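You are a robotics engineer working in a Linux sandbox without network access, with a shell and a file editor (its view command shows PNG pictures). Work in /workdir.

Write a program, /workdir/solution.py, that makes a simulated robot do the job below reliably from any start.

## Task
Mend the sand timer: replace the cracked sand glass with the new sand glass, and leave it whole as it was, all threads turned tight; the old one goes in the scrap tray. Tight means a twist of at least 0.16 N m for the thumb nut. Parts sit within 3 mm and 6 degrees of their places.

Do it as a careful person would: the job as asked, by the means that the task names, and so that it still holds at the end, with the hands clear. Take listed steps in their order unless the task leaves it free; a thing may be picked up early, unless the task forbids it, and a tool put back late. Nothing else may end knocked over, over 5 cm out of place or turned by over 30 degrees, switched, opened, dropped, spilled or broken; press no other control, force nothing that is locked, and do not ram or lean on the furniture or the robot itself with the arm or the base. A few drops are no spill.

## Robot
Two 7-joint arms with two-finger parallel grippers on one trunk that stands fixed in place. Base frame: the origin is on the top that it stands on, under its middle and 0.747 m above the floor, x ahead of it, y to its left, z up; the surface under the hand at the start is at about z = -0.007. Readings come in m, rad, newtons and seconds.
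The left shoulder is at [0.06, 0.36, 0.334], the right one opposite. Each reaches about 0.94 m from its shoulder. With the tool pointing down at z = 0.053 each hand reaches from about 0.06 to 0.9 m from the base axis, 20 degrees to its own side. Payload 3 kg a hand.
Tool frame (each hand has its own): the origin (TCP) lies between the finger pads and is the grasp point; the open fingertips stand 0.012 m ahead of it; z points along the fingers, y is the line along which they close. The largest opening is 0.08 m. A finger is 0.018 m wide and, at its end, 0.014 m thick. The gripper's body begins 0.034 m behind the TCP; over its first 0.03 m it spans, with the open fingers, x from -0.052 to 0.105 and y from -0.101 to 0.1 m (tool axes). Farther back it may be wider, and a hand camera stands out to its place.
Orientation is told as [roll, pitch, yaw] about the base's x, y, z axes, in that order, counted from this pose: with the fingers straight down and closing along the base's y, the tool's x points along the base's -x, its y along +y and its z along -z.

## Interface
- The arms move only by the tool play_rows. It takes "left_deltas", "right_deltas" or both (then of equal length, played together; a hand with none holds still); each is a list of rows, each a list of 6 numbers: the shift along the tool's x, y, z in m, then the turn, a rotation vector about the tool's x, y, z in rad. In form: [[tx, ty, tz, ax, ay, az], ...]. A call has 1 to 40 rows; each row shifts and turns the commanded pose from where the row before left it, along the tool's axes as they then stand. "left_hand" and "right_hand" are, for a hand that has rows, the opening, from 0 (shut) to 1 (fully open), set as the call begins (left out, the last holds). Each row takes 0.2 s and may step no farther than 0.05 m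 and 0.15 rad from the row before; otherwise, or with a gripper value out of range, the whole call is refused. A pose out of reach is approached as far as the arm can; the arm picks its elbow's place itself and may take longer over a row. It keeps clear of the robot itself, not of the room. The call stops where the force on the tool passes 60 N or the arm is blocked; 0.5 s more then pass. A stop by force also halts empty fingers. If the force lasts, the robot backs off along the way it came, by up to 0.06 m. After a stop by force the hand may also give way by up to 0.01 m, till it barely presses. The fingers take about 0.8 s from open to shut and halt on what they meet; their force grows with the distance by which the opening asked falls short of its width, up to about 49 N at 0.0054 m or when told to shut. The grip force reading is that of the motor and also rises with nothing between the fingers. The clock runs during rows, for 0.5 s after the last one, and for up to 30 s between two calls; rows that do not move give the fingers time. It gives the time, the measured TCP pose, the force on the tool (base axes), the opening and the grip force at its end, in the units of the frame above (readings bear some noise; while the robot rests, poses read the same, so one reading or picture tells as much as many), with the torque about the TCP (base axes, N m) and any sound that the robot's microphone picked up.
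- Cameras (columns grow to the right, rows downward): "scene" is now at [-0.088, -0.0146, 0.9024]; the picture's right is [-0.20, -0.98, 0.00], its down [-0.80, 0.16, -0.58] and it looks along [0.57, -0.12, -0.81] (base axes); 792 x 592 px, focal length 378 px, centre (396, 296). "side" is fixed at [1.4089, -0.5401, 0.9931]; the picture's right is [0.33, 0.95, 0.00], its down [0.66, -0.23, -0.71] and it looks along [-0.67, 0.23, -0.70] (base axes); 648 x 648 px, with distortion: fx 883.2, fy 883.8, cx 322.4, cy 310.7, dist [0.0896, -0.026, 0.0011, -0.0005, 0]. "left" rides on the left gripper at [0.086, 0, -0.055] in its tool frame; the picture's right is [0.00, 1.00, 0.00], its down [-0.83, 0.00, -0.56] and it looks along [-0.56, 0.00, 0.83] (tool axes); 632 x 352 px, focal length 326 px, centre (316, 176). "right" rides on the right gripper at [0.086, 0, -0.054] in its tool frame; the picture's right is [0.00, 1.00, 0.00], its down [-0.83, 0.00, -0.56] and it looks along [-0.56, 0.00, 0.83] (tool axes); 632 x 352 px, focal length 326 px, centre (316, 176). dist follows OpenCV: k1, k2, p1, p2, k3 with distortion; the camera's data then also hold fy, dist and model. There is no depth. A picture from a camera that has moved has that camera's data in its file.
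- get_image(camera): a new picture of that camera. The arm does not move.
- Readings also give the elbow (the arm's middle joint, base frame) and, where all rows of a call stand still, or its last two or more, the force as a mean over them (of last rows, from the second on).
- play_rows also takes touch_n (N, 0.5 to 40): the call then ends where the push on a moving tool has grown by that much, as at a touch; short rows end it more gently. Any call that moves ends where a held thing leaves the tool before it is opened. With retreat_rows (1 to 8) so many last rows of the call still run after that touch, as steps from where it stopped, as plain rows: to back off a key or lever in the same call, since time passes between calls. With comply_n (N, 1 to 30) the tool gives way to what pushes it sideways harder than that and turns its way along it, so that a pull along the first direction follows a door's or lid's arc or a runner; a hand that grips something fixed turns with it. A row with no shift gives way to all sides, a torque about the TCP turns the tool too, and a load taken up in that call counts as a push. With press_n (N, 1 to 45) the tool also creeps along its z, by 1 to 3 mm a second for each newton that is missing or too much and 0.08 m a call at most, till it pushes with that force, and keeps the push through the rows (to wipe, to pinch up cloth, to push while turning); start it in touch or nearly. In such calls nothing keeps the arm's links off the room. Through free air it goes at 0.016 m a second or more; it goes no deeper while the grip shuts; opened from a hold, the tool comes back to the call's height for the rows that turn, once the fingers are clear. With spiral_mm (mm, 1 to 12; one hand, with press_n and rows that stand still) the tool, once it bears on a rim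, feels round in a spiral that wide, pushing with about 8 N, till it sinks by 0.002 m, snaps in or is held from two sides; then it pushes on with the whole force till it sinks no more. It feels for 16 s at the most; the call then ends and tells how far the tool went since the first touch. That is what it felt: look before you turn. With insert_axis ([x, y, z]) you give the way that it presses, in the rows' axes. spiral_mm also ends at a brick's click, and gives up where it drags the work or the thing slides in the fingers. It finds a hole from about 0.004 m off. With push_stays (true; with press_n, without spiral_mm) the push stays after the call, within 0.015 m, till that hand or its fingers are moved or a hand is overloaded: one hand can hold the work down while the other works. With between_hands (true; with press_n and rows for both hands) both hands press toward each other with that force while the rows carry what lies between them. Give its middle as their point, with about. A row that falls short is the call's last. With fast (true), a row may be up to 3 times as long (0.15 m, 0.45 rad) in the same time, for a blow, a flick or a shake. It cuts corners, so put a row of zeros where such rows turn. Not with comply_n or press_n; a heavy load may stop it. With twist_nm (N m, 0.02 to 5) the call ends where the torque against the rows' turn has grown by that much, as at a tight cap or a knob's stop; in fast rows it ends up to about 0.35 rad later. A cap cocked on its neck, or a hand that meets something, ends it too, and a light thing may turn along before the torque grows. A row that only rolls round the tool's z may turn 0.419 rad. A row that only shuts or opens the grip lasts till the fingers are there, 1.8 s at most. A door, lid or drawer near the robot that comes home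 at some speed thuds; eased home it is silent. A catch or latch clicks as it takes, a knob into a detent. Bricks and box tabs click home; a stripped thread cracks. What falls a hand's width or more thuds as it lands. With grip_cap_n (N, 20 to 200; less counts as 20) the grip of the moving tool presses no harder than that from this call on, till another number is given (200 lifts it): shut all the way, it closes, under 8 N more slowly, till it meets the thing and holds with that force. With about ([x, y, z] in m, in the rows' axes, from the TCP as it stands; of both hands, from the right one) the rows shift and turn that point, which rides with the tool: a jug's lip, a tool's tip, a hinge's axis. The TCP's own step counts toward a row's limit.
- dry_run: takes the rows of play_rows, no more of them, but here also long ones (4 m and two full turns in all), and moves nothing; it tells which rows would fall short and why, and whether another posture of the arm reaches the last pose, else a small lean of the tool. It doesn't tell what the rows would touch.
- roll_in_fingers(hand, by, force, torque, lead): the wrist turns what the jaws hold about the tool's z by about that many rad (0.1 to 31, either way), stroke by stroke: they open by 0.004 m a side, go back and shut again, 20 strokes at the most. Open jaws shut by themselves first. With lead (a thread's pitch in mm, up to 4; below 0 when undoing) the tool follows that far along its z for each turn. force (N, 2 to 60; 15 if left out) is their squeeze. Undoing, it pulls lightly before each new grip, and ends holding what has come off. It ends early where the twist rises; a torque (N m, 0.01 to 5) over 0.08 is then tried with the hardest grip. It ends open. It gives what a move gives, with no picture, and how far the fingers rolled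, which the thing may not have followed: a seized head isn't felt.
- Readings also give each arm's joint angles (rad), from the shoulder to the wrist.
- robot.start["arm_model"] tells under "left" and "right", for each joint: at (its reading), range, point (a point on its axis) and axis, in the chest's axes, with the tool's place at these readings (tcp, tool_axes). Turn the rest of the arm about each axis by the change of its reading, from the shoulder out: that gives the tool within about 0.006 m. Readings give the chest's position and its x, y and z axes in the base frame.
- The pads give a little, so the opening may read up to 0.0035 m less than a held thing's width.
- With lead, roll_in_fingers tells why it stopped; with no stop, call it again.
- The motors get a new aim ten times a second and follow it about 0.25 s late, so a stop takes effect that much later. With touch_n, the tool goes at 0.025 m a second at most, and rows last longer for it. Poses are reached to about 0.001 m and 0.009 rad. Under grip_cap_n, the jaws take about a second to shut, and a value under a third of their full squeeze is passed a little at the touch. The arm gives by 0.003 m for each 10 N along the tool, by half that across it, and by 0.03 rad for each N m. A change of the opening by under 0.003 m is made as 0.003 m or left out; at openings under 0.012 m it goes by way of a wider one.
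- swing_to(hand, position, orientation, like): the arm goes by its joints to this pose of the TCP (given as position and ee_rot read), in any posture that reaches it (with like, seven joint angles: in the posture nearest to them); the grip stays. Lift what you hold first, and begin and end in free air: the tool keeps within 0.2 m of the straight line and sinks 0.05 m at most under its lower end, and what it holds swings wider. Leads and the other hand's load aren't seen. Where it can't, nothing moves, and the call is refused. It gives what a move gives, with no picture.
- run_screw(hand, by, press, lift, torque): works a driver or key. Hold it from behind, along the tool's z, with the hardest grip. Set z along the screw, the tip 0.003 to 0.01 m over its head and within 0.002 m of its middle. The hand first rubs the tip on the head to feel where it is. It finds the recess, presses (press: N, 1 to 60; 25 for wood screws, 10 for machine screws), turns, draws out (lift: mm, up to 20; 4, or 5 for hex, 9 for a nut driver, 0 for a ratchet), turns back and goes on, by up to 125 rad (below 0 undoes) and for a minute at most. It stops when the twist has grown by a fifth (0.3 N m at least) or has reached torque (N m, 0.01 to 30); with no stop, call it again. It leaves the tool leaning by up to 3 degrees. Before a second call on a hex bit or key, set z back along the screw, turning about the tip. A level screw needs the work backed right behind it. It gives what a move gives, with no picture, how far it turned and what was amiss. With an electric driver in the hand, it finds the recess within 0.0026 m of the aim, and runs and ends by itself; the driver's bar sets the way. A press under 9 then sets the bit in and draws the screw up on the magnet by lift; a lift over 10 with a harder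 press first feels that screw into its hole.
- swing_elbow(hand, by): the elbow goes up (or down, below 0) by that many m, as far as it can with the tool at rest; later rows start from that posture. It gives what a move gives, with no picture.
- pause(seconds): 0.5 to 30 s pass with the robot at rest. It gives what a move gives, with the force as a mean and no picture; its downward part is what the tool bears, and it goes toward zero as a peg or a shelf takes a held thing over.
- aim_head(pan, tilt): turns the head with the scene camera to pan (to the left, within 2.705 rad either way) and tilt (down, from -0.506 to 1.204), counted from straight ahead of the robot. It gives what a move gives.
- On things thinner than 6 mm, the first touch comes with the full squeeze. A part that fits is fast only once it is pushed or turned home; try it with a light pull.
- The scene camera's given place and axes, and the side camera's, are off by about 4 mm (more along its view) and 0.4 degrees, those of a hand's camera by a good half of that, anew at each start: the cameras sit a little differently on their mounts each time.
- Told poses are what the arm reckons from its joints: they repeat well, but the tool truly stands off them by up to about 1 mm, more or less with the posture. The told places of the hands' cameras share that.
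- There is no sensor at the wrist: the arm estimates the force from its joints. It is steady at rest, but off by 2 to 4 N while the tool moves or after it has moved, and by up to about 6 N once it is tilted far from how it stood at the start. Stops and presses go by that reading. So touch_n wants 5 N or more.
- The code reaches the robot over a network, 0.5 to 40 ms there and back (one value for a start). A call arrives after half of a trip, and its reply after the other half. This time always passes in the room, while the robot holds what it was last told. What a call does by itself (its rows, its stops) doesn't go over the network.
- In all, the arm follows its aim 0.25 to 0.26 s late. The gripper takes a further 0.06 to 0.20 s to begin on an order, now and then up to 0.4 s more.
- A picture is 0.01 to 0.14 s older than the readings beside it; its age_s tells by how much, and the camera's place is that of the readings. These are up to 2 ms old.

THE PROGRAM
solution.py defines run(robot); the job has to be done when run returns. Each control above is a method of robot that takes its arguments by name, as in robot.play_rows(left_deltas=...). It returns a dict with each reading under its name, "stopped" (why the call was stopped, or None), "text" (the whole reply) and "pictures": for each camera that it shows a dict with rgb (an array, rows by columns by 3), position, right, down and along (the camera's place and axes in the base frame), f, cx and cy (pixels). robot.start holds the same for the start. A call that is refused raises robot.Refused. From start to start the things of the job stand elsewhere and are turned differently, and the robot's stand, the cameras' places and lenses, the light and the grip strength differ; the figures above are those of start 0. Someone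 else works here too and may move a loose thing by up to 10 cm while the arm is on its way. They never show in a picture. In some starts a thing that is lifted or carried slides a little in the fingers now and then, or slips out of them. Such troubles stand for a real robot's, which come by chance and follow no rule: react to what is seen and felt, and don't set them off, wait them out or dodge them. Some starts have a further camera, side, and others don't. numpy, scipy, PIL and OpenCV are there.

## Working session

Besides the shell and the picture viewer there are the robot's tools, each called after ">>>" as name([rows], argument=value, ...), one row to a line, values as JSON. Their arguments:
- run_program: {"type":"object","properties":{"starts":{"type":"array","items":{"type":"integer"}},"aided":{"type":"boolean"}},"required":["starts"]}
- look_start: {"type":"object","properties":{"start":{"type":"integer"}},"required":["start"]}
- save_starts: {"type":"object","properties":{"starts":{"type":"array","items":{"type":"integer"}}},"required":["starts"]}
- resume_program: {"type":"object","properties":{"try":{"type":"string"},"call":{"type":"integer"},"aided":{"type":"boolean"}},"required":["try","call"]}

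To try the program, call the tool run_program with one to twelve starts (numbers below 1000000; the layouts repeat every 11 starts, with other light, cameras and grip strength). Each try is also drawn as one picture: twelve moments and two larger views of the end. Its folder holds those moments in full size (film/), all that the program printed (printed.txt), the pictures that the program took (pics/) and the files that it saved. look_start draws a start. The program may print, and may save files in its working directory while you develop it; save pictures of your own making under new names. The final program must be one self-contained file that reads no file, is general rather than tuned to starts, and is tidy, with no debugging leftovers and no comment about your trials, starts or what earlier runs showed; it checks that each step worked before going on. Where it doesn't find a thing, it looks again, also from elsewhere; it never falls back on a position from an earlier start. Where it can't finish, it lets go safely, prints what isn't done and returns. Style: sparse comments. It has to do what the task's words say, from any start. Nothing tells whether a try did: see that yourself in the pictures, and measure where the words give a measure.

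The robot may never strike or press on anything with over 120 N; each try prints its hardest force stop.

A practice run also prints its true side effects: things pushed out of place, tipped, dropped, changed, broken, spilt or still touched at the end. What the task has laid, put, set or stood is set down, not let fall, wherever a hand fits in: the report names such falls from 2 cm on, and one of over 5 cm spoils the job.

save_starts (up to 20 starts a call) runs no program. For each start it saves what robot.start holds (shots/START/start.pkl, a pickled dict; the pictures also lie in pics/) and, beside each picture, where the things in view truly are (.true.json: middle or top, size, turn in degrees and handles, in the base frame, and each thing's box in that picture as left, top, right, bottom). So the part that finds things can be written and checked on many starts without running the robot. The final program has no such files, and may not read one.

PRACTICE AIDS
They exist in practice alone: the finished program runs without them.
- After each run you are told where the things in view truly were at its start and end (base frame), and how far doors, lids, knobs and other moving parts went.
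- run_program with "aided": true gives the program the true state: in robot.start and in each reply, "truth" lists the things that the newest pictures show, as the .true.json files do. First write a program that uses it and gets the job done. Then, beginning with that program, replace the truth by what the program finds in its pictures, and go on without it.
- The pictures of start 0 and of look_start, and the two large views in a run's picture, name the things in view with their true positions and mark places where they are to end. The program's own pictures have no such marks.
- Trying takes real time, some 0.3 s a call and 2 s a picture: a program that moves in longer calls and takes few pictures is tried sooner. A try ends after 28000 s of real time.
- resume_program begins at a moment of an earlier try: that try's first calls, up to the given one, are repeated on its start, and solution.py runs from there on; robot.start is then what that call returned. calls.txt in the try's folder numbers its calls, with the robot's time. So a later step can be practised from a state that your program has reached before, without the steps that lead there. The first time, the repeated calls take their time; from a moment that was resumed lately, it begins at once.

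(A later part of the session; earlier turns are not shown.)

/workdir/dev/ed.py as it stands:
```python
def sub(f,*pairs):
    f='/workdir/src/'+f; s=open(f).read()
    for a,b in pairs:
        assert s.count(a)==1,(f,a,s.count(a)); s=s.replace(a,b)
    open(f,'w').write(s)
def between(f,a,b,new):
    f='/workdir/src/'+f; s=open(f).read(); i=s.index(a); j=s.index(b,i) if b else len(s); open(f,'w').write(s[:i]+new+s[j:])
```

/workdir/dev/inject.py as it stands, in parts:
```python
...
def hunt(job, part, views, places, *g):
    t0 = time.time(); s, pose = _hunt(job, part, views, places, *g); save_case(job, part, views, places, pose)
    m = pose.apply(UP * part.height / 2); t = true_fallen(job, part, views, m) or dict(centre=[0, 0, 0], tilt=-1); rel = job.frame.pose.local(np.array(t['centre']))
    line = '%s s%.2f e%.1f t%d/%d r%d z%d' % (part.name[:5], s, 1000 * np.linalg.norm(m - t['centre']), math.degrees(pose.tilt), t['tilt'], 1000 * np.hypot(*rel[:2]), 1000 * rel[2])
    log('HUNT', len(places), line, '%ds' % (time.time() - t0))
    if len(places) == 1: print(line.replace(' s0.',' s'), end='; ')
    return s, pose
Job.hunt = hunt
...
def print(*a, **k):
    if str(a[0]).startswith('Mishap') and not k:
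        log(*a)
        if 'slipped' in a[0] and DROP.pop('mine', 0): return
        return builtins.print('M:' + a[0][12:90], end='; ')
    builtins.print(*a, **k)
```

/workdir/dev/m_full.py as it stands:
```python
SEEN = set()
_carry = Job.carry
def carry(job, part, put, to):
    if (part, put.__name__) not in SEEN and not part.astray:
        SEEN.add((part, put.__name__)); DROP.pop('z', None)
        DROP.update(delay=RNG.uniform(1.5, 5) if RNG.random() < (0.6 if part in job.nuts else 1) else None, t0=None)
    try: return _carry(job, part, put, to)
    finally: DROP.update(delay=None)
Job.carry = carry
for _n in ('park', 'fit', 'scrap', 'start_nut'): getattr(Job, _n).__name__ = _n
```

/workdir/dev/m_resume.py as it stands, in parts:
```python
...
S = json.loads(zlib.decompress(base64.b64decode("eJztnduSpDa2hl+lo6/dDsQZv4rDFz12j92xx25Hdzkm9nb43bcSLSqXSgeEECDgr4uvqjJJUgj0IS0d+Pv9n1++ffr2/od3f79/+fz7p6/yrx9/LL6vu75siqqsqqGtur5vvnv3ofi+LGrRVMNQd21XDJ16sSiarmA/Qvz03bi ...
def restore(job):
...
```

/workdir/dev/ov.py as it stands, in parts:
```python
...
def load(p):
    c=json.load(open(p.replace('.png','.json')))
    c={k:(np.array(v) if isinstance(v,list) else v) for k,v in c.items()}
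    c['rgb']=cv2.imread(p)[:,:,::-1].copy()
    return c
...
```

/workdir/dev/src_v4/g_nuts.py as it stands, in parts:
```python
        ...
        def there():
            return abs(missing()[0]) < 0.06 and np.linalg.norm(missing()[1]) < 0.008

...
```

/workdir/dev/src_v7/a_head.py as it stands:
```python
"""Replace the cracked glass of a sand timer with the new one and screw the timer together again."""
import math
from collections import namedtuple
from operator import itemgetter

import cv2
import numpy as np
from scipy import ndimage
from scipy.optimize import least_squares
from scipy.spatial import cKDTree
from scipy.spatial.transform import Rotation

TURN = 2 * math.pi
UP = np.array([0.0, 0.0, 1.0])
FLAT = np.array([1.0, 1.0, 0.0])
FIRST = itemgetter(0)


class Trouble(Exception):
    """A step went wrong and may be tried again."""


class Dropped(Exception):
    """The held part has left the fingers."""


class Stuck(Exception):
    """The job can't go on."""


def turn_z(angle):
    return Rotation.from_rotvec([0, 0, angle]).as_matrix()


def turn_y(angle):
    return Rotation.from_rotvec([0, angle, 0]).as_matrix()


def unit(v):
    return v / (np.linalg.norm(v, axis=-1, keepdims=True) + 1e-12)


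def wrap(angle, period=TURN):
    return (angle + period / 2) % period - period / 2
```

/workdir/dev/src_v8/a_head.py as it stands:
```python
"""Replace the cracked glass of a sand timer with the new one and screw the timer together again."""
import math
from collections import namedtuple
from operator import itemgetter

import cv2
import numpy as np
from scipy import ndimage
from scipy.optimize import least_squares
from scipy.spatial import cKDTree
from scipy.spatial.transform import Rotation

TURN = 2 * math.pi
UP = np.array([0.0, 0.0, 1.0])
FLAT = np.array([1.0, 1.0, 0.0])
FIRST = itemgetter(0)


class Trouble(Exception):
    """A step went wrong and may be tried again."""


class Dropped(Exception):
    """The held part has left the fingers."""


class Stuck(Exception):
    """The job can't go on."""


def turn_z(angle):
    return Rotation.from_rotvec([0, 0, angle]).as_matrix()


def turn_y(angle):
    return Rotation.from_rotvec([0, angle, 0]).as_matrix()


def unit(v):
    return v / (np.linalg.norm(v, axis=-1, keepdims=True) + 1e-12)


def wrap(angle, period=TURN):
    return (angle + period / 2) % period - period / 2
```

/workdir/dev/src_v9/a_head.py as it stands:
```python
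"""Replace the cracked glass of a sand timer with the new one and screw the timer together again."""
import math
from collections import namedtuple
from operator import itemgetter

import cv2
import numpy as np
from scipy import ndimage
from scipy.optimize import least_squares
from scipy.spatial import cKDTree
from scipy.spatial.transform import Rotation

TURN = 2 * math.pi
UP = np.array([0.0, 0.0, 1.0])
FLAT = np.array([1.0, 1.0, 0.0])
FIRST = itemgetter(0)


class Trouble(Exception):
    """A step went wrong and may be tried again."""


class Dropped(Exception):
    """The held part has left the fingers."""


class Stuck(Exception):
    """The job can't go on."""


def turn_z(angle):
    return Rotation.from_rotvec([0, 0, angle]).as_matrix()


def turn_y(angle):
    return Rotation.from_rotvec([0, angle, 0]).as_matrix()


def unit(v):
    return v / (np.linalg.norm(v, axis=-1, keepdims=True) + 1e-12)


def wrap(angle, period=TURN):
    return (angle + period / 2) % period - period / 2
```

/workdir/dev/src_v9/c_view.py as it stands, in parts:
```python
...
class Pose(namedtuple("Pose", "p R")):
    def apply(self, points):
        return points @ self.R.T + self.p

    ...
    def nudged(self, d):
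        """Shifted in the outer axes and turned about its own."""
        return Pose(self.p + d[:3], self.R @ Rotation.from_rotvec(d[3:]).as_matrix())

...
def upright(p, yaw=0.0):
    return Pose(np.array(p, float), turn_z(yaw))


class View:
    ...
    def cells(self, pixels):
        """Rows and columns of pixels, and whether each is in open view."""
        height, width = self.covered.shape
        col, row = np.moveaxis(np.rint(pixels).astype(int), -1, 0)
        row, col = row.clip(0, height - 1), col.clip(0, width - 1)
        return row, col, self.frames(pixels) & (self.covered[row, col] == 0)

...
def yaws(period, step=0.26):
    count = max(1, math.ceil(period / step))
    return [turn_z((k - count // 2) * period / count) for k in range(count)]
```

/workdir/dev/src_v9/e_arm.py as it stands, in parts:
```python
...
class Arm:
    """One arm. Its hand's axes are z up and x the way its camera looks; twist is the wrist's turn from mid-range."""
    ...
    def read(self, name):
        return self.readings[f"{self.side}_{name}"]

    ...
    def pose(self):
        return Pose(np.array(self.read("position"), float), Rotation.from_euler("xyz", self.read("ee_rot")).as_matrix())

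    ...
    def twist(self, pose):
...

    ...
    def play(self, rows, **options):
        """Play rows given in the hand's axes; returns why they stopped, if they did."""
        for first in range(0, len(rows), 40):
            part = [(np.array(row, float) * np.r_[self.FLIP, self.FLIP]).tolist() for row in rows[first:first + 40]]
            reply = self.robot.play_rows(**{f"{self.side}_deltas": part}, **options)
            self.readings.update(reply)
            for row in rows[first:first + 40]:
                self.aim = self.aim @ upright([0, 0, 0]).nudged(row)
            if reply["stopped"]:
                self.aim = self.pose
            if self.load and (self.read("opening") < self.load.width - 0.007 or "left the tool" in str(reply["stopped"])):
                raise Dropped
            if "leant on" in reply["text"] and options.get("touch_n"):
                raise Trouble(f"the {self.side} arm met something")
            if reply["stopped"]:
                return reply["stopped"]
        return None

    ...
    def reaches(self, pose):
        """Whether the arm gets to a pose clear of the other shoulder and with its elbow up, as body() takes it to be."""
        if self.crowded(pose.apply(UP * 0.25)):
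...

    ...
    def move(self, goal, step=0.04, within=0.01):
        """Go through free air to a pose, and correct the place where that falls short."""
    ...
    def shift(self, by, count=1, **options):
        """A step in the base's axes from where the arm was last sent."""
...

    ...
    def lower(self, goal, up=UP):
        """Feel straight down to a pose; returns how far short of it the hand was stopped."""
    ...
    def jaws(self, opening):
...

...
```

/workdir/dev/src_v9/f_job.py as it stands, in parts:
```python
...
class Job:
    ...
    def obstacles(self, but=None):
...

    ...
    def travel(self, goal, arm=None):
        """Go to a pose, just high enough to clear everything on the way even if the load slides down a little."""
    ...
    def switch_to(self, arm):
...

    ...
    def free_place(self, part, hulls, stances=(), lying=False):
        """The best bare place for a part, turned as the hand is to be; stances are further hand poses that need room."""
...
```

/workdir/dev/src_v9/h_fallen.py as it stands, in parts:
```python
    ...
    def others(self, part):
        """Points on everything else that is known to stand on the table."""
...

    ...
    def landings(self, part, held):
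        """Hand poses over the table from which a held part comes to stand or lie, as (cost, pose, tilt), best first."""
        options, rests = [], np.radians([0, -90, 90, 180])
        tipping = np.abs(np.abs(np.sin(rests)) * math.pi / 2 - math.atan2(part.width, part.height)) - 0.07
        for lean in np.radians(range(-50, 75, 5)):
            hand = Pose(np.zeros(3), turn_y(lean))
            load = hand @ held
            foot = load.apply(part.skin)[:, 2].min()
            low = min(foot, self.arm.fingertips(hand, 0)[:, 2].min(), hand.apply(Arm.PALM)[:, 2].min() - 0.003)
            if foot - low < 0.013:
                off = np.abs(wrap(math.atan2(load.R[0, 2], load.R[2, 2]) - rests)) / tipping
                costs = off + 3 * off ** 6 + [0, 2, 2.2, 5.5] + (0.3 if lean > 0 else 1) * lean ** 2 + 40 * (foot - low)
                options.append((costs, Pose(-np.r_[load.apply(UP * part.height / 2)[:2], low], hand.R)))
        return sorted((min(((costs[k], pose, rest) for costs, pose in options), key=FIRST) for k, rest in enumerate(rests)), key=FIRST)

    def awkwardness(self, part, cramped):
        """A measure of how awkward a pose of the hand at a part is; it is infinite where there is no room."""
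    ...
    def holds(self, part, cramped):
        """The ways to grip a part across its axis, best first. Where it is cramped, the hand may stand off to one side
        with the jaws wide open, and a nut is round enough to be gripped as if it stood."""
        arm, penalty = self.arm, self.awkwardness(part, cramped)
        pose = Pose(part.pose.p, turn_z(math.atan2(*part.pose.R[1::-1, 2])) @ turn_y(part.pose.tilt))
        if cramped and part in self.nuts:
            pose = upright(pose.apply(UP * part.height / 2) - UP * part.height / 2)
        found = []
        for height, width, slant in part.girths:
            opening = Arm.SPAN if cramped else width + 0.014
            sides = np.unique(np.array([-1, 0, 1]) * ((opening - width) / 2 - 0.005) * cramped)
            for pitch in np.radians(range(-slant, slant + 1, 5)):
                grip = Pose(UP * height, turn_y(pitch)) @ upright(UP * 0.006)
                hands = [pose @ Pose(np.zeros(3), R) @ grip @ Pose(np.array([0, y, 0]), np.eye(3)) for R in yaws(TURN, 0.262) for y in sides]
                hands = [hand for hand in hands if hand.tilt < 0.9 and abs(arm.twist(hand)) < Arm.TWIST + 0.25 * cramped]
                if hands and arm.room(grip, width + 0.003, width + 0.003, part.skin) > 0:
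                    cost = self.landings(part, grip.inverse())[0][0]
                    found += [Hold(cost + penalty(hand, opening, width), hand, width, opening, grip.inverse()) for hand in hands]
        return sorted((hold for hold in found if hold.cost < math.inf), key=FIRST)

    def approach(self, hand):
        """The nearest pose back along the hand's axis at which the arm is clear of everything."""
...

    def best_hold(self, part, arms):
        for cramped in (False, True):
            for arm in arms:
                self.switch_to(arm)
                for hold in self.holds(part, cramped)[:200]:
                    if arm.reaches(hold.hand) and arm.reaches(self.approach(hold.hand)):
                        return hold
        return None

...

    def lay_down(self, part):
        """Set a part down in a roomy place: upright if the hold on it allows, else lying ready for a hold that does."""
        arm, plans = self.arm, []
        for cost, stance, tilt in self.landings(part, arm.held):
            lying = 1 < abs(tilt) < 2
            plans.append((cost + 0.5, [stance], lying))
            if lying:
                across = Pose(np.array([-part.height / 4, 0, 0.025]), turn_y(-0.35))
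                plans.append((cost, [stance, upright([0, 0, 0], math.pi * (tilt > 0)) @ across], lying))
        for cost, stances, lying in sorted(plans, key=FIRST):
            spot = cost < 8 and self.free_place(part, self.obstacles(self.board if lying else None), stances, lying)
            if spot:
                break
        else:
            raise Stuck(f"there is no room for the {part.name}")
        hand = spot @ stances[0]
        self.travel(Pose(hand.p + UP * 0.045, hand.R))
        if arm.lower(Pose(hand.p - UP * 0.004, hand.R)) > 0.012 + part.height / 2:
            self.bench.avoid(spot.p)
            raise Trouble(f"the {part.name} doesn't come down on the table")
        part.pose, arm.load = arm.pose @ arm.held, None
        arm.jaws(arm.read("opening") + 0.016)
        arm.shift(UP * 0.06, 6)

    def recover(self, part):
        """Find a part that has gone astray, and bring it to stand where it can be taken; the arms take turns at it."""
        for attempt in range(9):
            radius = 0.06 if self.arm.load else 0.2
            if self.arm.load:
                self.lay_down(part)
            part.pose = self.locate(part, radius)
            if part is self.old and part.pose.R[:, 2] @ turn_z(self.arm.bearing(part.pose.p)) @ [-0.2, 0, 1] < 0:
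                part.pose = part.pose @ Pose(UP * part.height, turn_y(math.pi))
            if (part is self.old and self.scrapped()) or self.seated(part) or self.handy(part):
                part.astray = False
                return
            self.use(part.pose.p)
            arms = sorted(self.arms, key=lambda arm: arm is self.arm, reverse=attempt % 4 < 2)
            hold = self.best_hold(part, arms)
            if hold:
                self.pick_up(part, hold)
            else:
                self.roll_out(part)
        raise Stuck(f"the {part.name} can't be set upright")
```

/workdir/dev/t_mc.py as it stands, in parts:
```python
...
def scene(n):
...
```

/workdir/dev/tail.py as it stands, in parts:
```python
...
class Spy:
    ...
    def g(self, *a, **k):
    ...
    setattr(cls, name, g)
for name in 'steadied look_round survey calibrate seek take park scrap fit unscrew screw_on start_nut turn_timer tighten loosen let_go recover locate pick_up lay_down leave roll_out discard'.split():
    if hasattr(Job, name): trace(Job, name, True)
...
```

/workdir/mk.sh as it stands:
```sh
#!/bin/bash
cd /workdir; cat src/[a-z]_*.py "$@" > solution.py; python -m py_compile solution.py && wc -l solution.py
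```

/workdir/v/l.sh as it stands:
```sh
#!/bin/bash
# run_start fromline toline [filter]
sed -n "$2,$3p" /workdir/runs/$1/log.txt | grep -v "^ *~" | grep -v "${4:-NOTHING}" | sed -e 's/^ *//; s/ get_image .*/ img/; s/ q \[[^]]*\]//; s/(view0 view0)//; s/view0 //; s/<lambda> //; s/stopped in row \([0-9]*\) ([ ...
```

```bash
cd /workdir; export OMP_NUM_THREADS=1 OPENBLAS_NUM_THREADS=1; cat dev/ed.py; python - <<'E'
exec(open('dev/ed.py').read())
sub('a_head.py',('''def unit(v):''','''def turn_x(angle):
    return Rotation.from_rotvec([angle, 0, 0]).as_matrix()


def unit(v):'''))
sub('h_fallen.py',('''                options.append((costs, Pose(-np.r_[load.apply(UP * part.height / 2)[:2], low], hand.R)))
        return sorted((min(((costs[k], pose, rest) for costs, pose in options), key=FIRST) for k, rest in enumerate(rests)), key=FIRST)
''','''                stance = Pose(-np.r_[load.apply(UP * part.height / 2)[:2], low], hand.R)
                options += [(cost, stance, rest) for cost, rest in zip(costs, rests)]
        return sorted(options, key=FIRST)
'''))
between('h_fallen.py','    def best_hold(','    def lay_down(','''    def feasible(self, arms, options):
        """The first of options(), which begin with a cost and a hand pose, that one of the arms can get to."""
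        for arm in arms:
            self.switch_to(arm)
            for option in sorted(options(), key=FIRST)[:200]:
                if option[0] < math.inf and arm.reaches(option[1]) and arm.reaches(self.approach(option[1])):
                    return option
        return None

    def reach_in(self, hand, opening):
        """Come to a pose along the hand's axis; returns the way back and whether the hand got there."""
        self.arm.jaws(opening)
        ready = self.approach(hand)
        self.travel(ready)
        return ready.p - hand.p, self.arm.lower(hand, hand.R[:, 2]) < 0.004

    def draw_out(self, back):
        self.arm.shift(back, math.ceil(np.linalg.norm(back) / 0.006))

    def pick_up(self, part, arms):
        """Try to take a part however it lies; false if there is no way to."""
        hold = self.feasible(arms, lambda: self.holds(part, False)) or self.feasible(arms, lambda: self.holds(part, True))
        if not hold:
            return False
        arm, (back, there) = self.arm, self.reach_in(hold.hand, hold.opening)
        if there and abs(arm.jaws(0.0) - hold.width + 0.001) < 0.005:
            arm.load, arm.held = part, hold.held
        else:
            arm.jaws(hold.opening)
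            self.missed.append(hold.hand)
        self.draw_out(back)
        return True

    def strokes(self, part, away):
        """Poses with the shut fingertips just over the far side of a part's back, as (cost, pose)."""
        skin, penalty, widest = part.pose.apply(part.skin), self.awkwardness(part, True), max(g[1] for g in part.girths)
        backs = [UP * height for height, width, _ in part.girths if width == widest and part.height > 0.1] or [UP * part.height / 2]
        turns = [side @ turn_y(lean) @ R for lean in np.arange(0.1, 0.95, 0.16) for side in yaws(TURN, 0.4) for R in yaws(TURN, 0.53)]
        found = []
        for back in part.pose.apply(np.array(backs)):
            top = np.r_[back[:2], skin[np.linalg.norm((skin - back) * FLAT, axis=1) < part.radius, 2].max()]
            hands = [Pose(top - away * part.radius / 3 + R[:, 2] * Arm.TIP + UP * 0.005, R) for R in turns]
            found += [(penalty(hand, 0, 0) + penalty(Pose(hand.p + away * part.radius, hand.R), 0, 0), Pose(hand.p + UP * 0.005, hand.R))
                      for hand in hands if abs(self.arm.twist(hand)) < Arm.TWIST]
        return found

    def roll_out(self, part, arms):
        """Stroke a part away from whatever hems it in; false if there is no way to."""
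        off = (part.pose.apply(UP * part.height / 2) - np.r_[self.others(part), self.bench.cells[self.bench.heights > 0]]) * FLAT
        away = unit(np.exp(-np.linalg.norm(off, axis=1) / 0.02) @ unit(off))
        choice = self.feasible(arms, lambda: self.strokes(part, away))
        if not choice:
            return False
        arm, hand, penalty, stroke = self.arm, choice[1], self.awkwardness(part, True), away * part.radius
        back, _ = self.reach_in(hand, 0.0)
        for _ in range(4):
            if (arm.lower(Pose(hand.p - UP * 0.016, hand.R)) < 0.001
                    or penalty(Pose(np.r_[arm.aim.p[:2], hand.p[2]] + stroke, hand.R), 0, 0) == math.inf):
                break
            arm.shift(stroke - UP * 0.001, 8, touch_n=15)
            arm.shift(UP * 0.008)
            arm.shift(-stroke / 2)
        self.draw_out(back)
        return True

    @staticmethod
    def raising(part, side):
        """Hand poses along which one finger of the wide-open jaws gets under a flat part's rim and tips it on edge."""
        steps = zip(np.radians([5, 6, 15, 27, 39, 51, 63, 68]), [0.007, -0.009, -0.011, -0.012, -0.013, -0.014, -0.016, -0.026])
        return [Pose(np.array([0, side * ((2 * part.radius + over) * math.cos(angle) - part.radius),
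                               (2 * part.radius + over) * math.sin(angle)]), turn_x(-side * np.clip(2.1 - 1.77 * angle, 0, 0.7)))
                @ upright([0, -side * Arm.SPAN / 2, Arm.TIP]) for angle, over in steps]

    def turn_over(self, part, arms):
        """Raise the overturned plate on edge, grip its rim, and let it down on its other face; false if there is no way to."""
        foot = part.pose.apply(UP * part.height)
        foot = np.r_[part.pose.p[:2], max(foot[2], self.bench.z)]

        def options():
            penalty = self.awkwardness(part, True)
            ways = [(side, [Pose(foot, R) @ hand for hand in self.raising(part, side)]) for side in (1, -1) for R in yaws(TURN)]
            return [(sum(penalty(hand, Arm.SPAN, Arm.SPAN) for hand in way) + 300 * (way[0].p - foot) * FLAT @ -part.pose.R[:, 2],
                     way[0], way, side) for side, way in ways if abs(self.arm.twist(way[0])) < Arm.TWIST]

        choice = part is self.plate and part.pose.tilt > 2 and self.feasible(arms, options)
        down = choice and self.raising(part, -choice[3])[::-1]
        spot = choice and self.free_place(part, self.obstacles(), [down[0], down[-1]])
        if not spot:
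            return False
        arm, up = self.arm, choice[2]
        if self.reach_in(up[0], Arm.SPAN)[1]:
            for hand in up[1:]:
                arm.move(hand, 0.006)
            if 0.006 < arm.jaws(0.0) < 0.013:
                arm.load, arm.held = part, Pose(UP * -0.05, turn_x(-choice[3] * math.pi / 2))
                self.travel(spot @ down[0] @ upright(UP * 0.04))
                arm.lower(spot @ down[0])
                part.pose, arm.load = spot, None
                arm.jaws(Arm.SPAN)
                for hand in down:
                    arm.move(spot @ hand, 0.006)
        arm.jaws(Arm.SPAN)
        self.missed.append(up[0])
        self.draw_out(arm.aim.R[:, 2] * 0.06)
        return True

''')
between('h_fallen.py','            hold = self.best_hold(part, arms)','''        raise Stuck(f"the {part.name} can't be set upright")''','''            ways = [self.turn_over, self.pick_up, self.roll_out]
            if len(self.missed) > misses and part.pose.p[2] < self.bench.z + 0.06 and part is not self.plate:
                ways.reverse()
            misses = len(self.missed)
            if not any(way(part, arms) for way in ways):
                raise Stuck(f"the {part.name} can't be reached as it lies")
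''')
sub('h_fallen.py',('''        for attempt in range(9):
''','''        misses = len(self.missed)
        for attempt in range(9):
'''),('''        return sorted((hold for hold in found if hold.cost < math.inf), key=FIRST)
''','''        return found
'''),("The ways to grip a part across its axis, best first. Where","The ways to grip a part across its axis. Where"))
E
sed -n '/def recover/,$p' src/h_fallen.py; cat dev/vis.py | head
```

```text
def sub(f,*pairs):
    f='/workdir/src/'+f; s=open(f).read()
    for a,b in pairs:
        assert s.count(a)==1,(f,a,s.count(a)); s=s.replace(a,b)
    open(f,'w').write(s)
def between(f,a,b,new):
    f='/workdir/src/'+f; s=open(f).read(); i=s.index(a); j=s.index(b,i) if b else len(s); open(f,'w').write(s[:i]+new+s[j:])
    def recover(self, part):
        """Find a part that has gone astray, and bring it to stand where it can be taken; the arms take turns at it."""
        misses = len(self.missed)
        for attempt in range(9):
            radius = 0.06 if self.arm.load else 0.2
            if self.arm.load:
                self.lay_down(part)
            part.pose = self.locate(part, radius)
            if part is self.old and part.pose.R[:, 2] @ turn_z(self.arm.bearing(part.pose.p)) @ [-0.2, 0, 1] < 0:
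                part.pose = part.pose @ Pose(UP * part.height, turn_y(math.pi))
            if (part is self.old and self.scrapped()) or self.seated(part) or self.handy(part):
                part.astray = False
                return
            self.use(part.pose.p)
            arms = sorted(self.arms, key=lambda arm: arm is self.arm, reverse=attempt % 4 < 2)
            ways = [self.turn_over, self.pick_up, self.roll_out]
            if len(self.missed) > misses and part.pose.p[2] < self.bench.z + 0.06 and part is not self.plate:
                ways.reverse()
            misses = len(self.missed)
            if not any(way(part, arms) for way in ways):
                raise Stuck(f"the {part.name} can't be reached as it lies")
        raise Stuck(f"the {part.name} can't be set upright")
import sys,json,glob,pickle
sys.path[:0]=['/workdir/dev','/workdir/v']
exec(''.join(open(f).read() for f in sorted(glob.glob('/workdir/src/[a-z]_*.py'))))
import ov
from ds import pics
from mont import mont
def lv(f): return View(ov.load(f))
def draw(v,items,s=2,edges=False,box=None):
    im=cv2.resize(v.rgb[:,:,::-1],None,fx=s,fy=s,interpolation=cv2.INTER_CUBIC)
    if edges:
```

```bash
cd /workdir; export OMP_NUM_THREADS=1 OPENBLAS_NUM_THREADS=1; python - <<'E'
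exec(open('dev/ed.py').read())
sub('e_arm.py',('''            if self.load and (self.read("opening") < self.load.width - 0.007 or "left the tool" in str(reply["stopped"])):
                raise Dropped
''','''            if self.load and ("left the tool" in str(reply["stopped"])
                              or self.read("opening") < (0.004 if self.load.astray else self.load.width - 0.007)):
                raise Dropped
'''))
between('h_fallen.py','''    @staticmethod
    def raising(''','    def lay_down(','''    @staticmethod
    def tipping(part, side):
        """Hand poses, from a flat part's middle, along which one finger of the wide-open jaws gets under its rim
        and tips it on edge; and those along which it is let down again from a leaning stand."""
        pivot, finger = np.array([0, -side * part.radius, 0]), upright([0, -side * Arm.SPAN / 2, Arm.TIP])
        up = [Pose(pivot + (2 * part.radius - under) * np.array([0, side * math.cos(angle), math.sin(angle)]),
                   turn_x(-side * np.clip(2.1 - 1.77 * angle, 0, 0.7))) @ finger
              for angle, under in zip(np.radians([5, 6, 15, 27, 39, 51, 63, 68]), np.array([-7, 9, 11, 12, 13, 14, 16, 26]) / 1000)]
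        return up, [Pose(pivot, turn_x(-side * 0.35)) @ upright(-pivot) @ up[-1]] + up[4::-1]

    def turn_over(self, part, arms):
        """Tip the overturned plate on edge, grip its rim, and let it down on its other face; false if there is no way to."""
        foot = np.r_[part.pose.p[:2], max(part.pose.apply(part.skin)[:, 2].min(), self.bench.z)]

        def options():
            penalty, rising = self.awkwardness(part, True), part.pose.R[:, 2] * FLAT
            ways = [([Pose(foot, R) @ hand for hand in self.tipping(part, side)[0]], side) for side in (1, -1) for R in yaws(TURN)]
            return [(sum(penalty(hand, Arm.SPAN, Arm.SPAN) for hand in up) - 300 * (up[0].p - foot) @ rising, up[0], up, side)
                    for up, side in ways if abs(self.arm.twist(up[0])) < Arm.TWIST]

        choice = part is self.plate and part.pose.tilt > 2 and self.feasible(arms, options)
        if not choice:
            return False
        arm, (_, _, up, side) = self.arm, choice
        down = self.tipping(part, -side)[1]
        spot = self.free_place(part, self.obstacles(part), [down[0], down[-1]])
        if not spot:
            return False
        self.missed.append(up[0])
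        if self.reach_in(up[0], Arm.SPAN)[1]:
            for hand in up[1:]:
                arm.move(hand, 0.006)
            if 0.006 < arm.jaws(0.0) < 0.014:
                arm.load, arm.held = part, Pose(UP * (part.radius - up[-1].p[2] + foot[2]), turn_x(-side * math.pi / 2))
                self.travel((spot @ down[0]).nudged([0, 0, 0.04, 0, 0, 0]))
                arm.lower(spot @ down[0])
                part.pose, arm.load = spot, None
                arm.jaws(Arm.SPAN)
                for hand in down[1:]:
                    arm.move(spot @ hand, 0.006)
        arm.jaws(Arm.SPAN)
        self.draw_out(arm.aim.R[:, 2] * 0.06)
        return True

''')
E
cat > dev/t_roll.py <<'E'
exec(open('/workdir/dev/t_mc.py').read().split("def best")[0])
import json,sys
exec(open('/workdir/dev/m_resume.py').read().split('def main')[0])
job=scene(int(sys.argv[1])%11); view=job.bench.view; part=restore(job); job.bench.view=view
print(part.name,part.pose.apply(UP*part.height/2).round(3), part.pose.R[:,2].round(2),'frame',job.frame.pose.p.round(3))
def ri(h,o): print('   reach',job.arm.side,h.p.round(3),'axis',h.R[:,2].round(2),'twist %.1f'%job.arm.twist(h),o); raise KeyError
job.reach_in=ri
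fp=job.free_place
def f(*a):
    r=fp(*a); print('   spot',r and r.p.round(3)); return r
job.free_place=f
for way in (job.turn_over,job.pick_up,job.roll_out):
    t0=time.time()
    try: r=way(part,sorted(job.arms,key=lambda a:a.side!=S['side']))
    except KeyError: r=True
    print(way.__name__,r,'%ds'%(time.time()-t0))
E
for s in 69 70 75 77; do ls runs/053_start$s/case* | sed 's/.*case//; s/.pkl//' | tr '\n' ' '; grep -n "HUNT 1 top" -B2 runs/053_start$s/log.txt | grep -o "view[0-9]*) *$\|HUNT.*" | head -${M:-8} | tr '\n' ' '; echo; done
```

```text
0561 0572 0599 0612 0644 0657 0690 0702 0739 0773 0810 0827 0851 0866 0900 0915 0951 0967 view572)  HUNT 1 top p s0.85 e2.0 t179/180 r117 z12 18s view612)  HUNT 1 top p s0.83 e449.6 t179/-1 r566 z3 17s view657)  HUNT 1 top p s0.86 e424.0 t179/-1 r566 z3 19s view702)  HUNT 1 top p s0.86 e1.8 t179/180 r147 z12 19s 
0293 0305 0333 0349 0381 0394 0553 0566 0592 0606 0769 0782 0807 0818 0875 0888 0921 0932 0973 0984 1007 1019 1046 1062 1095 1106 1147 1160 1184 1196 1224 1235 view888)  HUNT 1 top p s0.82 e1.6 t172/172 r294 z14 18s view932)  HUNT 1 top p s0.81 e1.3 t172/173 r295 z14 15s view984)  HUNT 1 top p s0.82 e1.9 t172/173 r294 z14 12s view1019)  HUNT 1 top p s0.82 e1.9 t173/173 r294 z14 11s 
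0276 0292 0465 0478 0660 0675 0705 0722 0748 0760 0786 0798 0811 0823 0833 0845 0856 0869 0880 view675)  HUNT 1 top p s0.84 e0.7 t179/180 r145 z13 19s view722)  HUNT 1 top p s0.82 e590.5 t179/-1 r451 z9 22s view760)  HUNT 1 top p s0.81 e596.0 t179/-1 r451 z9 15s view798)  HUNT 1 top p s0.31 e452.5 t1/-1 r451 z9 15s 
0287 0298 0326 0339 0369 0381 0670 0687 0732 0744 0773 0787 0853 0867 0895 0907 0969 0978 1036 1050 1079 1091 1119 1129 1207 1219 1284 1297 1366 1377 1403 1416 1439 1454 1478 1493 1514 1530 1558 1573 1609 1624 1662 1677 1708 1723 view867)  HUNT 1 top p s0.79 e1.6 t0/0 r116 z12 23s view895)  HUNT 1 top p s0.79 e2.0 t0/0 r348 z12 20s view907)  HUNT 1 top p s0.81 e1.6 t0/0 r348 z12 14s view1377)  HUNT 1 top p s0.87 e1.8 t179/180 r207 z12 4s 
```

```bash
cd /workdir; export OMP_NUM_THREADS=1 OPENBLAS_NUM_THREADS=1; ls runs/053_start72/case* | head -5 | tr '\n' ' '; echo; for x in "69 572" "70 888" "75 675" "77 1377" "73 550" "71 831" "72 654"; do set -- $x; echo "== $x"; python dev/mkresume.py 053_start$1 $2 "job.persist(job.recover, part)"; python dev/t_roll.py $1; done
```

```text
runs/053_start72/case0277.pkl runs/053_start72/case0290.pkl runs/053_start72/case0328.pkl runs/053_start72/case0344.pkl runs/053_start72/case0364.pkl 
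== 69 572
top plate [0.447 0.055 0.011] [-0.    0.01 -1.  ] frame [ 0.562  0.07  -0.003]
   spot [ 0.4   -0.02  -0.003]
   reach right [0.447 0.013 0.043] axis [ 0.   -0.64  0.76] twist -1.6 0.08
turn_over True 0s
pick_up False 0s
   reach right [0.465 0.056 0.046] axis [-0.1  -0.24  0.97] twist -0.9 0.0
roll_out True 1s
== 70 888
top plate [ 0.536 -0.197  0.013] [-0.02 -0.13 -0.99] frame [ 0.38   0.055 -0.003]
   spot [ 0.56  -0.44  -0.003]
   reach right [ 0.556 -0.231  0.045] axis [ 0.31 -0.56  0.76] twist -0.5 0.08
turn_over True 1s
pick_up False 0s
   reach right [ 0.525 -0.211  0.056] axis [0.04 0.09 1.  ] twist 0.1 0.0
roll_out True 1s
== 75 675
top plate [0.519 0.089 0.005] [-0.    0.01 -1.  ] frame [ 0.45  -0.039 -0.01 ]
   spot [ 0.52  0.14 -0.01]
   reach left [0.559 0.101 0.037] axis [0.61 0.2  0.76] twist 0.0 0.08
turn_over True 0s
pick_up False 0s
   reach left [0.506 0.076 0.04 ] axis [0.07 0.07 1.  ] twist 0.0 0.0
roll_out True 1s
== 77 1377
top plate [ 0.433 -0.086  0.008] [-0.01  0.   -1.  ] frame [ 0.5   -0.281 -0.007]
   spot [ 0.72  -0.64  -0.007]
   reach right [ 0.475 -0.088  0.04 ] axis [ 0.64 -0.04  0.76] twist 0.1 0.08
turn_over True 1s
pick_up False 0s
   reach right [ 0.449 -0.074  0.043] axis [-0.04  0.09  1.  ] twist 0.0 0.0
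roll_out True 1s
== 73 550
third thumb nut [0.442 0.179 0.006] [ 0.5  -0.87  0.  ] frame [ 0.495  0.128 -0.006]
turn_over False 0s
pick_up False 8s
   reach left [0.445 0.183 0.038] axis [0.   0.55 0.84] twist 0.8 0.0
roll_out True 1s
== 71 831
cracked glass [ 0.364 -0.21   0.02 ] [ 0.75 -0.66 -0.02] frame [ 0.478 -0.204 -0.006]
turn_over False 0s
pick_up False 4s
   reach right [ 0.352 -0.186  0.061] axis [0.3  0.72 0.62] twist -1.7 0.0
roll_out True 3s
== 72 654
first thumb nut [ 0.452 -0.213  0.002] [ 0.1   0.04 -0.99] frame [ 0.421 -0.059 -0.008]
turn_over False 0s
   reach left [ 0.451 -0.215  0.013] axis [-0.17 -0.2   0.97] twist -0.2 0.037
pick_up True 1s
   reach left [ 0.451 -0.212  0.035] axis [ 0.   -0.26  0.97] twist 1.2 0.0
roll_out True 1s
```

```bash
cd /workdir; sed -i "s/leave roll_out discard'/leave roll_out discard turn_over reach_in'/" dev/tail.py; python dev/mkresume.py 053_start69 572 "job.turn_over(part, [job.arm]); job.persist(job.recover, part)"; ./mk.sh dev/tail.py dev/inject.py dev/m_resume.py
```

```text
2097 solution.py
```

>>> resume_program(try="053_start69", call=572, aided=true)

```text
start 69: the program ran to its end; ended at 1024 s after 58 calls; force stops 0; side effects: none; picture: runs/054_start69/film.png
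truly, at the start (base frame, m): timer frame middle [0.544, 0.058, 0.081], turned 61.0 degrees; new sand glass middle [0.501, 0.269, 0.062], turned -107.0 degrees; top plate middle [0.544, 0.058, 0.16], turned 61.0 degrees; thumb nut middle [0.504, 0.079, 0.167], turned 61.0 degrees; thumb nut middle [0.545, 0.013, 0.167], turned 61.0 degrees; thumb nut middle [0.582, 0.081, 0.167], turned 61.0 degrees; cracked sand glass middle [0.544, 0.058, 0.084], turned 61.0 degrees; scrap tray top [0.497, -0.222, 0.0], turned 103.0 degrees; spares board middle [0.509, 0.312, 0.003], turned 89.0 degrees; scrap tray middle [0.497, -0.222, 0.011], turned 103.0 degrees
truly, at the end (base frame, m): timer frame middle [0.561, 0.07, 0.081], turned -65.0 degrees; new sand glass middle [0.501, 0.269, 0.062], turned -107.0 degrees; cork cup middle [0.56, 0.069, 0.141], turned -65.0 degrees; top plate middle [0.402, -0.023, 0.009], turned 73.0 degrees; thumb nut middle [0.44, -0.12, 0.006], turned -15.0 degrees; thumb nut middle [0.42, 0.159, 0.006], turned 45.0 degrees; thumb nut middle [0.5, -0.08, 0.006], turned 79.0 degrees; cracked sand glass middle [0.561, 0.069, 0.084], turned -64.0 degrees; scrap tray top [0.497, -0.222, 0.0], turned 103.0 degrees; polishing cloth middle [0.352, 0.603, 0.023], its own corners [[0.367, 0.587, -0.003], [0.336, 0.697, 0.004], [0.325, 0.545, 0.049], [0.323, 0.487, -0.003]], 19% lying open
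top p s80 e1.8 t0/0 r185 z12; ["the cracked glass isn't in the scrap tray", "the new glass isn't in its place", "the top plate isn't in its place", "the first thumb nut isn't felt to be tight", "the second thumb nut isn't felt to be tight", "the third thumb nut isn't felt to be tight"]
done 58 calls 1024.4 s
```

```bash
cd /workdir; W=170 v/l.sh 054_start69 1 62
```

```text
> turn_over top plate (right)
= free_place top plate ([0.0,-31.2,91.8]y0.0t20.1 [0.0,41.7,45.7]y0.0t40.1) [400.0,-20.0,-3.4]y-1.7
> reach_in [447.1,12.9,43.1]y0.0t40.1 0.08
1 _hand=1 [416.7,75.6,134.2] [-0.1,20.3,-30.4] F [-1.2,-1.7,-0.7] Tz-0.08 H [-0.3,0.8,-0.1] o80.1 g0
2 [416.6,75.7,145.2] [-0.1,20.3,-30.4] F [-0.8,-0.4,-1.6] Tz-0.01 H [-0.5,0.8,0.1] o80.1 g0
3 [447.1,-13.1,126.9] [40.2,-0.3,-0.2] F [-0.5,1.4,-0.5] Tz-0.21 H [0.2,1.2,-0.5] o80.1 g0
4 [447.4,-12.1,73.9] [40.1,-0.2,-0.1] F [-1.0,-0.4,0.8] Tz-0.07 H [0.1,1.2,-0.5] o80.1 g0
5 [447.2,13.4,43.3] [40.1,-0.2,-0.1] F [-1.0,-0.4,0.8] Tz-0.14 H [0.2,1.2,-0.5] o80.1 g0
= lower [447.1,12.9,43.1]y0.0t40.1 [0.0,-644.2,764.8] -> -0.0001352 
= reach_in [447.1,12.9,43.1]y0.0t40.1 0.08 -> ([0.0,-25.8,30.6] True) 
6 [447.5,29.4,43.5] [40.1,-0.2,-0.1] F [-0.3,-0.5,-0.5] Tz-0.13 H [0.1,1.2,-0.6] o80.1 g0
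7 [447.2,34.5,59.5] [40.1,-0.2,-0.1] F [-0.6,-1.2,-0.9] Tz-0.20 H [0.2,1.1,-0.7] o80.1 g0
8 [447.3,42.7,79.1] [40.1,-0.2,-0.2] F [-1.2,-0.8,-1.2] Tz-0.16 H [0.2,1.1,-0.6] o80.1 g0
9 [447.3,55.8,96.9] [40.1,-0.2,-0.1] F [-0.6,-1.4,-0.9] Tz-0.12 H [0.1,1.3,-0.7] o80.1 g0
10 [447.5,77.9,107.5] [30.0,-0.3,-0.2] F [-0.5,-0.1,-0.7] Tz-0.19 H [0.1,1.2,-0.8] o80.1 g0
11 [447.1,104.7,105.1] [8.8,-0.6,-0.1] F [-1.5,-1.4,-0.6] Tz-0.10 H [0.3,1.1,-0.6] o80.1 g0
12 [447.2,118.4,92.5] [-0.1,-0.2,-0.3] F [-1.9,-1.2,0.2] Tz-0.04 H [0.4,1.2,-0.6] o80.1 g0
13 _hand=0 [447.2,118.3,92.6] [-0.1,-0.2,-0.3] F [-1.9,-1.1,0.2] Tz-0.03 H [0.2,1.1,-0.7] o9.9 g59
14 [446.2,118.8,276.4] [0.1,-0.3,-0.2] F [-2.3,-0.9,-1.4] Tz-0.10 H [0.4,1.1,-0.7] o9.9 g59
. 15 swing_to right [1.03,0.26,-0.15,1.88,0.04,1.01,0.86]
16 [399.0,-51.8,192.9] [-19.7,0.0,-1.7] F [-1.8,0.9,-0.9] Tz0.04 H [0.0,0.7,-0.8] o9.9 g59
17 [398.7,-51.6,127.7] [-20.2,0.0,-1.7] F [-0.6,0.1,1.7] Tz-0.10 H [0.0,0.6,-0.7] o9.9 g59
18 [399.0,-49.9,89.5] [-20.2,0.0,-1.7] F [-0.3,0.2,1.1] Tz0.02 H [0.1,0.7,-0.6] o9.9 g59
= lower [399.1,-51.2,88.4]y-1.7t20.1 -> 0.001085 
19 _hand=1 [399.0,-49.9,89.4] [-20.2,0.0,-1.7] F [-0.4,0.2,1.6] Tz0.01 H [0.0,0.6,-0.9] o80.1 g0
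20 [399.2,-19.8,97.2] [-39.8,0.2,-1.9] F [-2.0,-1.7,-0.8] Tz0.08 H [-0.1,0.7,-0.6] o80.1 g0
21 [400.4,-8.9,78.8] [-39.8,0.2,-1.9] F [-2.7,-1.0,2.3] Tz0.10 H [0.0,0.7,-0.8] o80.1 g0
22 [400.6,0.1,59.0] [-39.8,0.2,-1.9] F [-2.4,-1.6,1.5] Tz0.01 H [0.2,0.6,-0.8] o80.1 g0
23 [400.8,5.7,43.3] [-39.8,0.2,-1.9] F [-2.1,-1.4,2.0] Tz0.03 H [0.2,0.6,-0.6] o80.1 g0
24 [401.5,21.1,42.2] [-39.8,0.2,-1.9] F [-2.5,-2.2,0.5] Tz0.05 H [0.1,0.6,-0.6] o80.1 g0
25 _hand=1 [401.6,21.0,42.3] [-39.8,0.2,-1.9] F [-2.6,-2.0,0.5] Tz0.05 H [0.2,0.8,-0.8] o80.1 g0
26 [402.5,60.0,88.7] [-39.8,0.2,-1.9] F [-2.9,-1.3,0.3] Tz0.07 H [0.2,0.7,-0.7] o80.1 g0
= turn_over top plate (right) -> True 
> recover top plate
> locate top plate 0.2
> look_round [400.0,-20.0,-3.4] 0.26
27 _hand=1 [402.6,59.9,88.6] [-39.8,0.2,-1.9] F [-2.9,-1.2,0.3] Tz0.07 H [0.1,0.6,-0.7] o80.1 g0
```

```bash
cd /workdir; cp -r src dev/src_v10; python - <<'E'
s=open('/workdir/dev/inject.py').read()
s=s.replace("    if len(places) == 1: print(line.replace(' s0.',' s'), end='; ')\n","    if len(places) == 1: print('%s%d/%d' % (part.name[:2], t['tilt'], 100 * np.hypot(*rel[:2])), end=' ')\n")
open('/workdir/dev/inject.py','w').write(s)
E
sed -i 's/RNG.uniform(1.5, 5)/RNG.uniform(1.0, 5.5)/' dev/m_full.py; ./mk.sh dev/tail.py dev/inject.py dev/m_full.py
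```

```text
2086 solution.py
```

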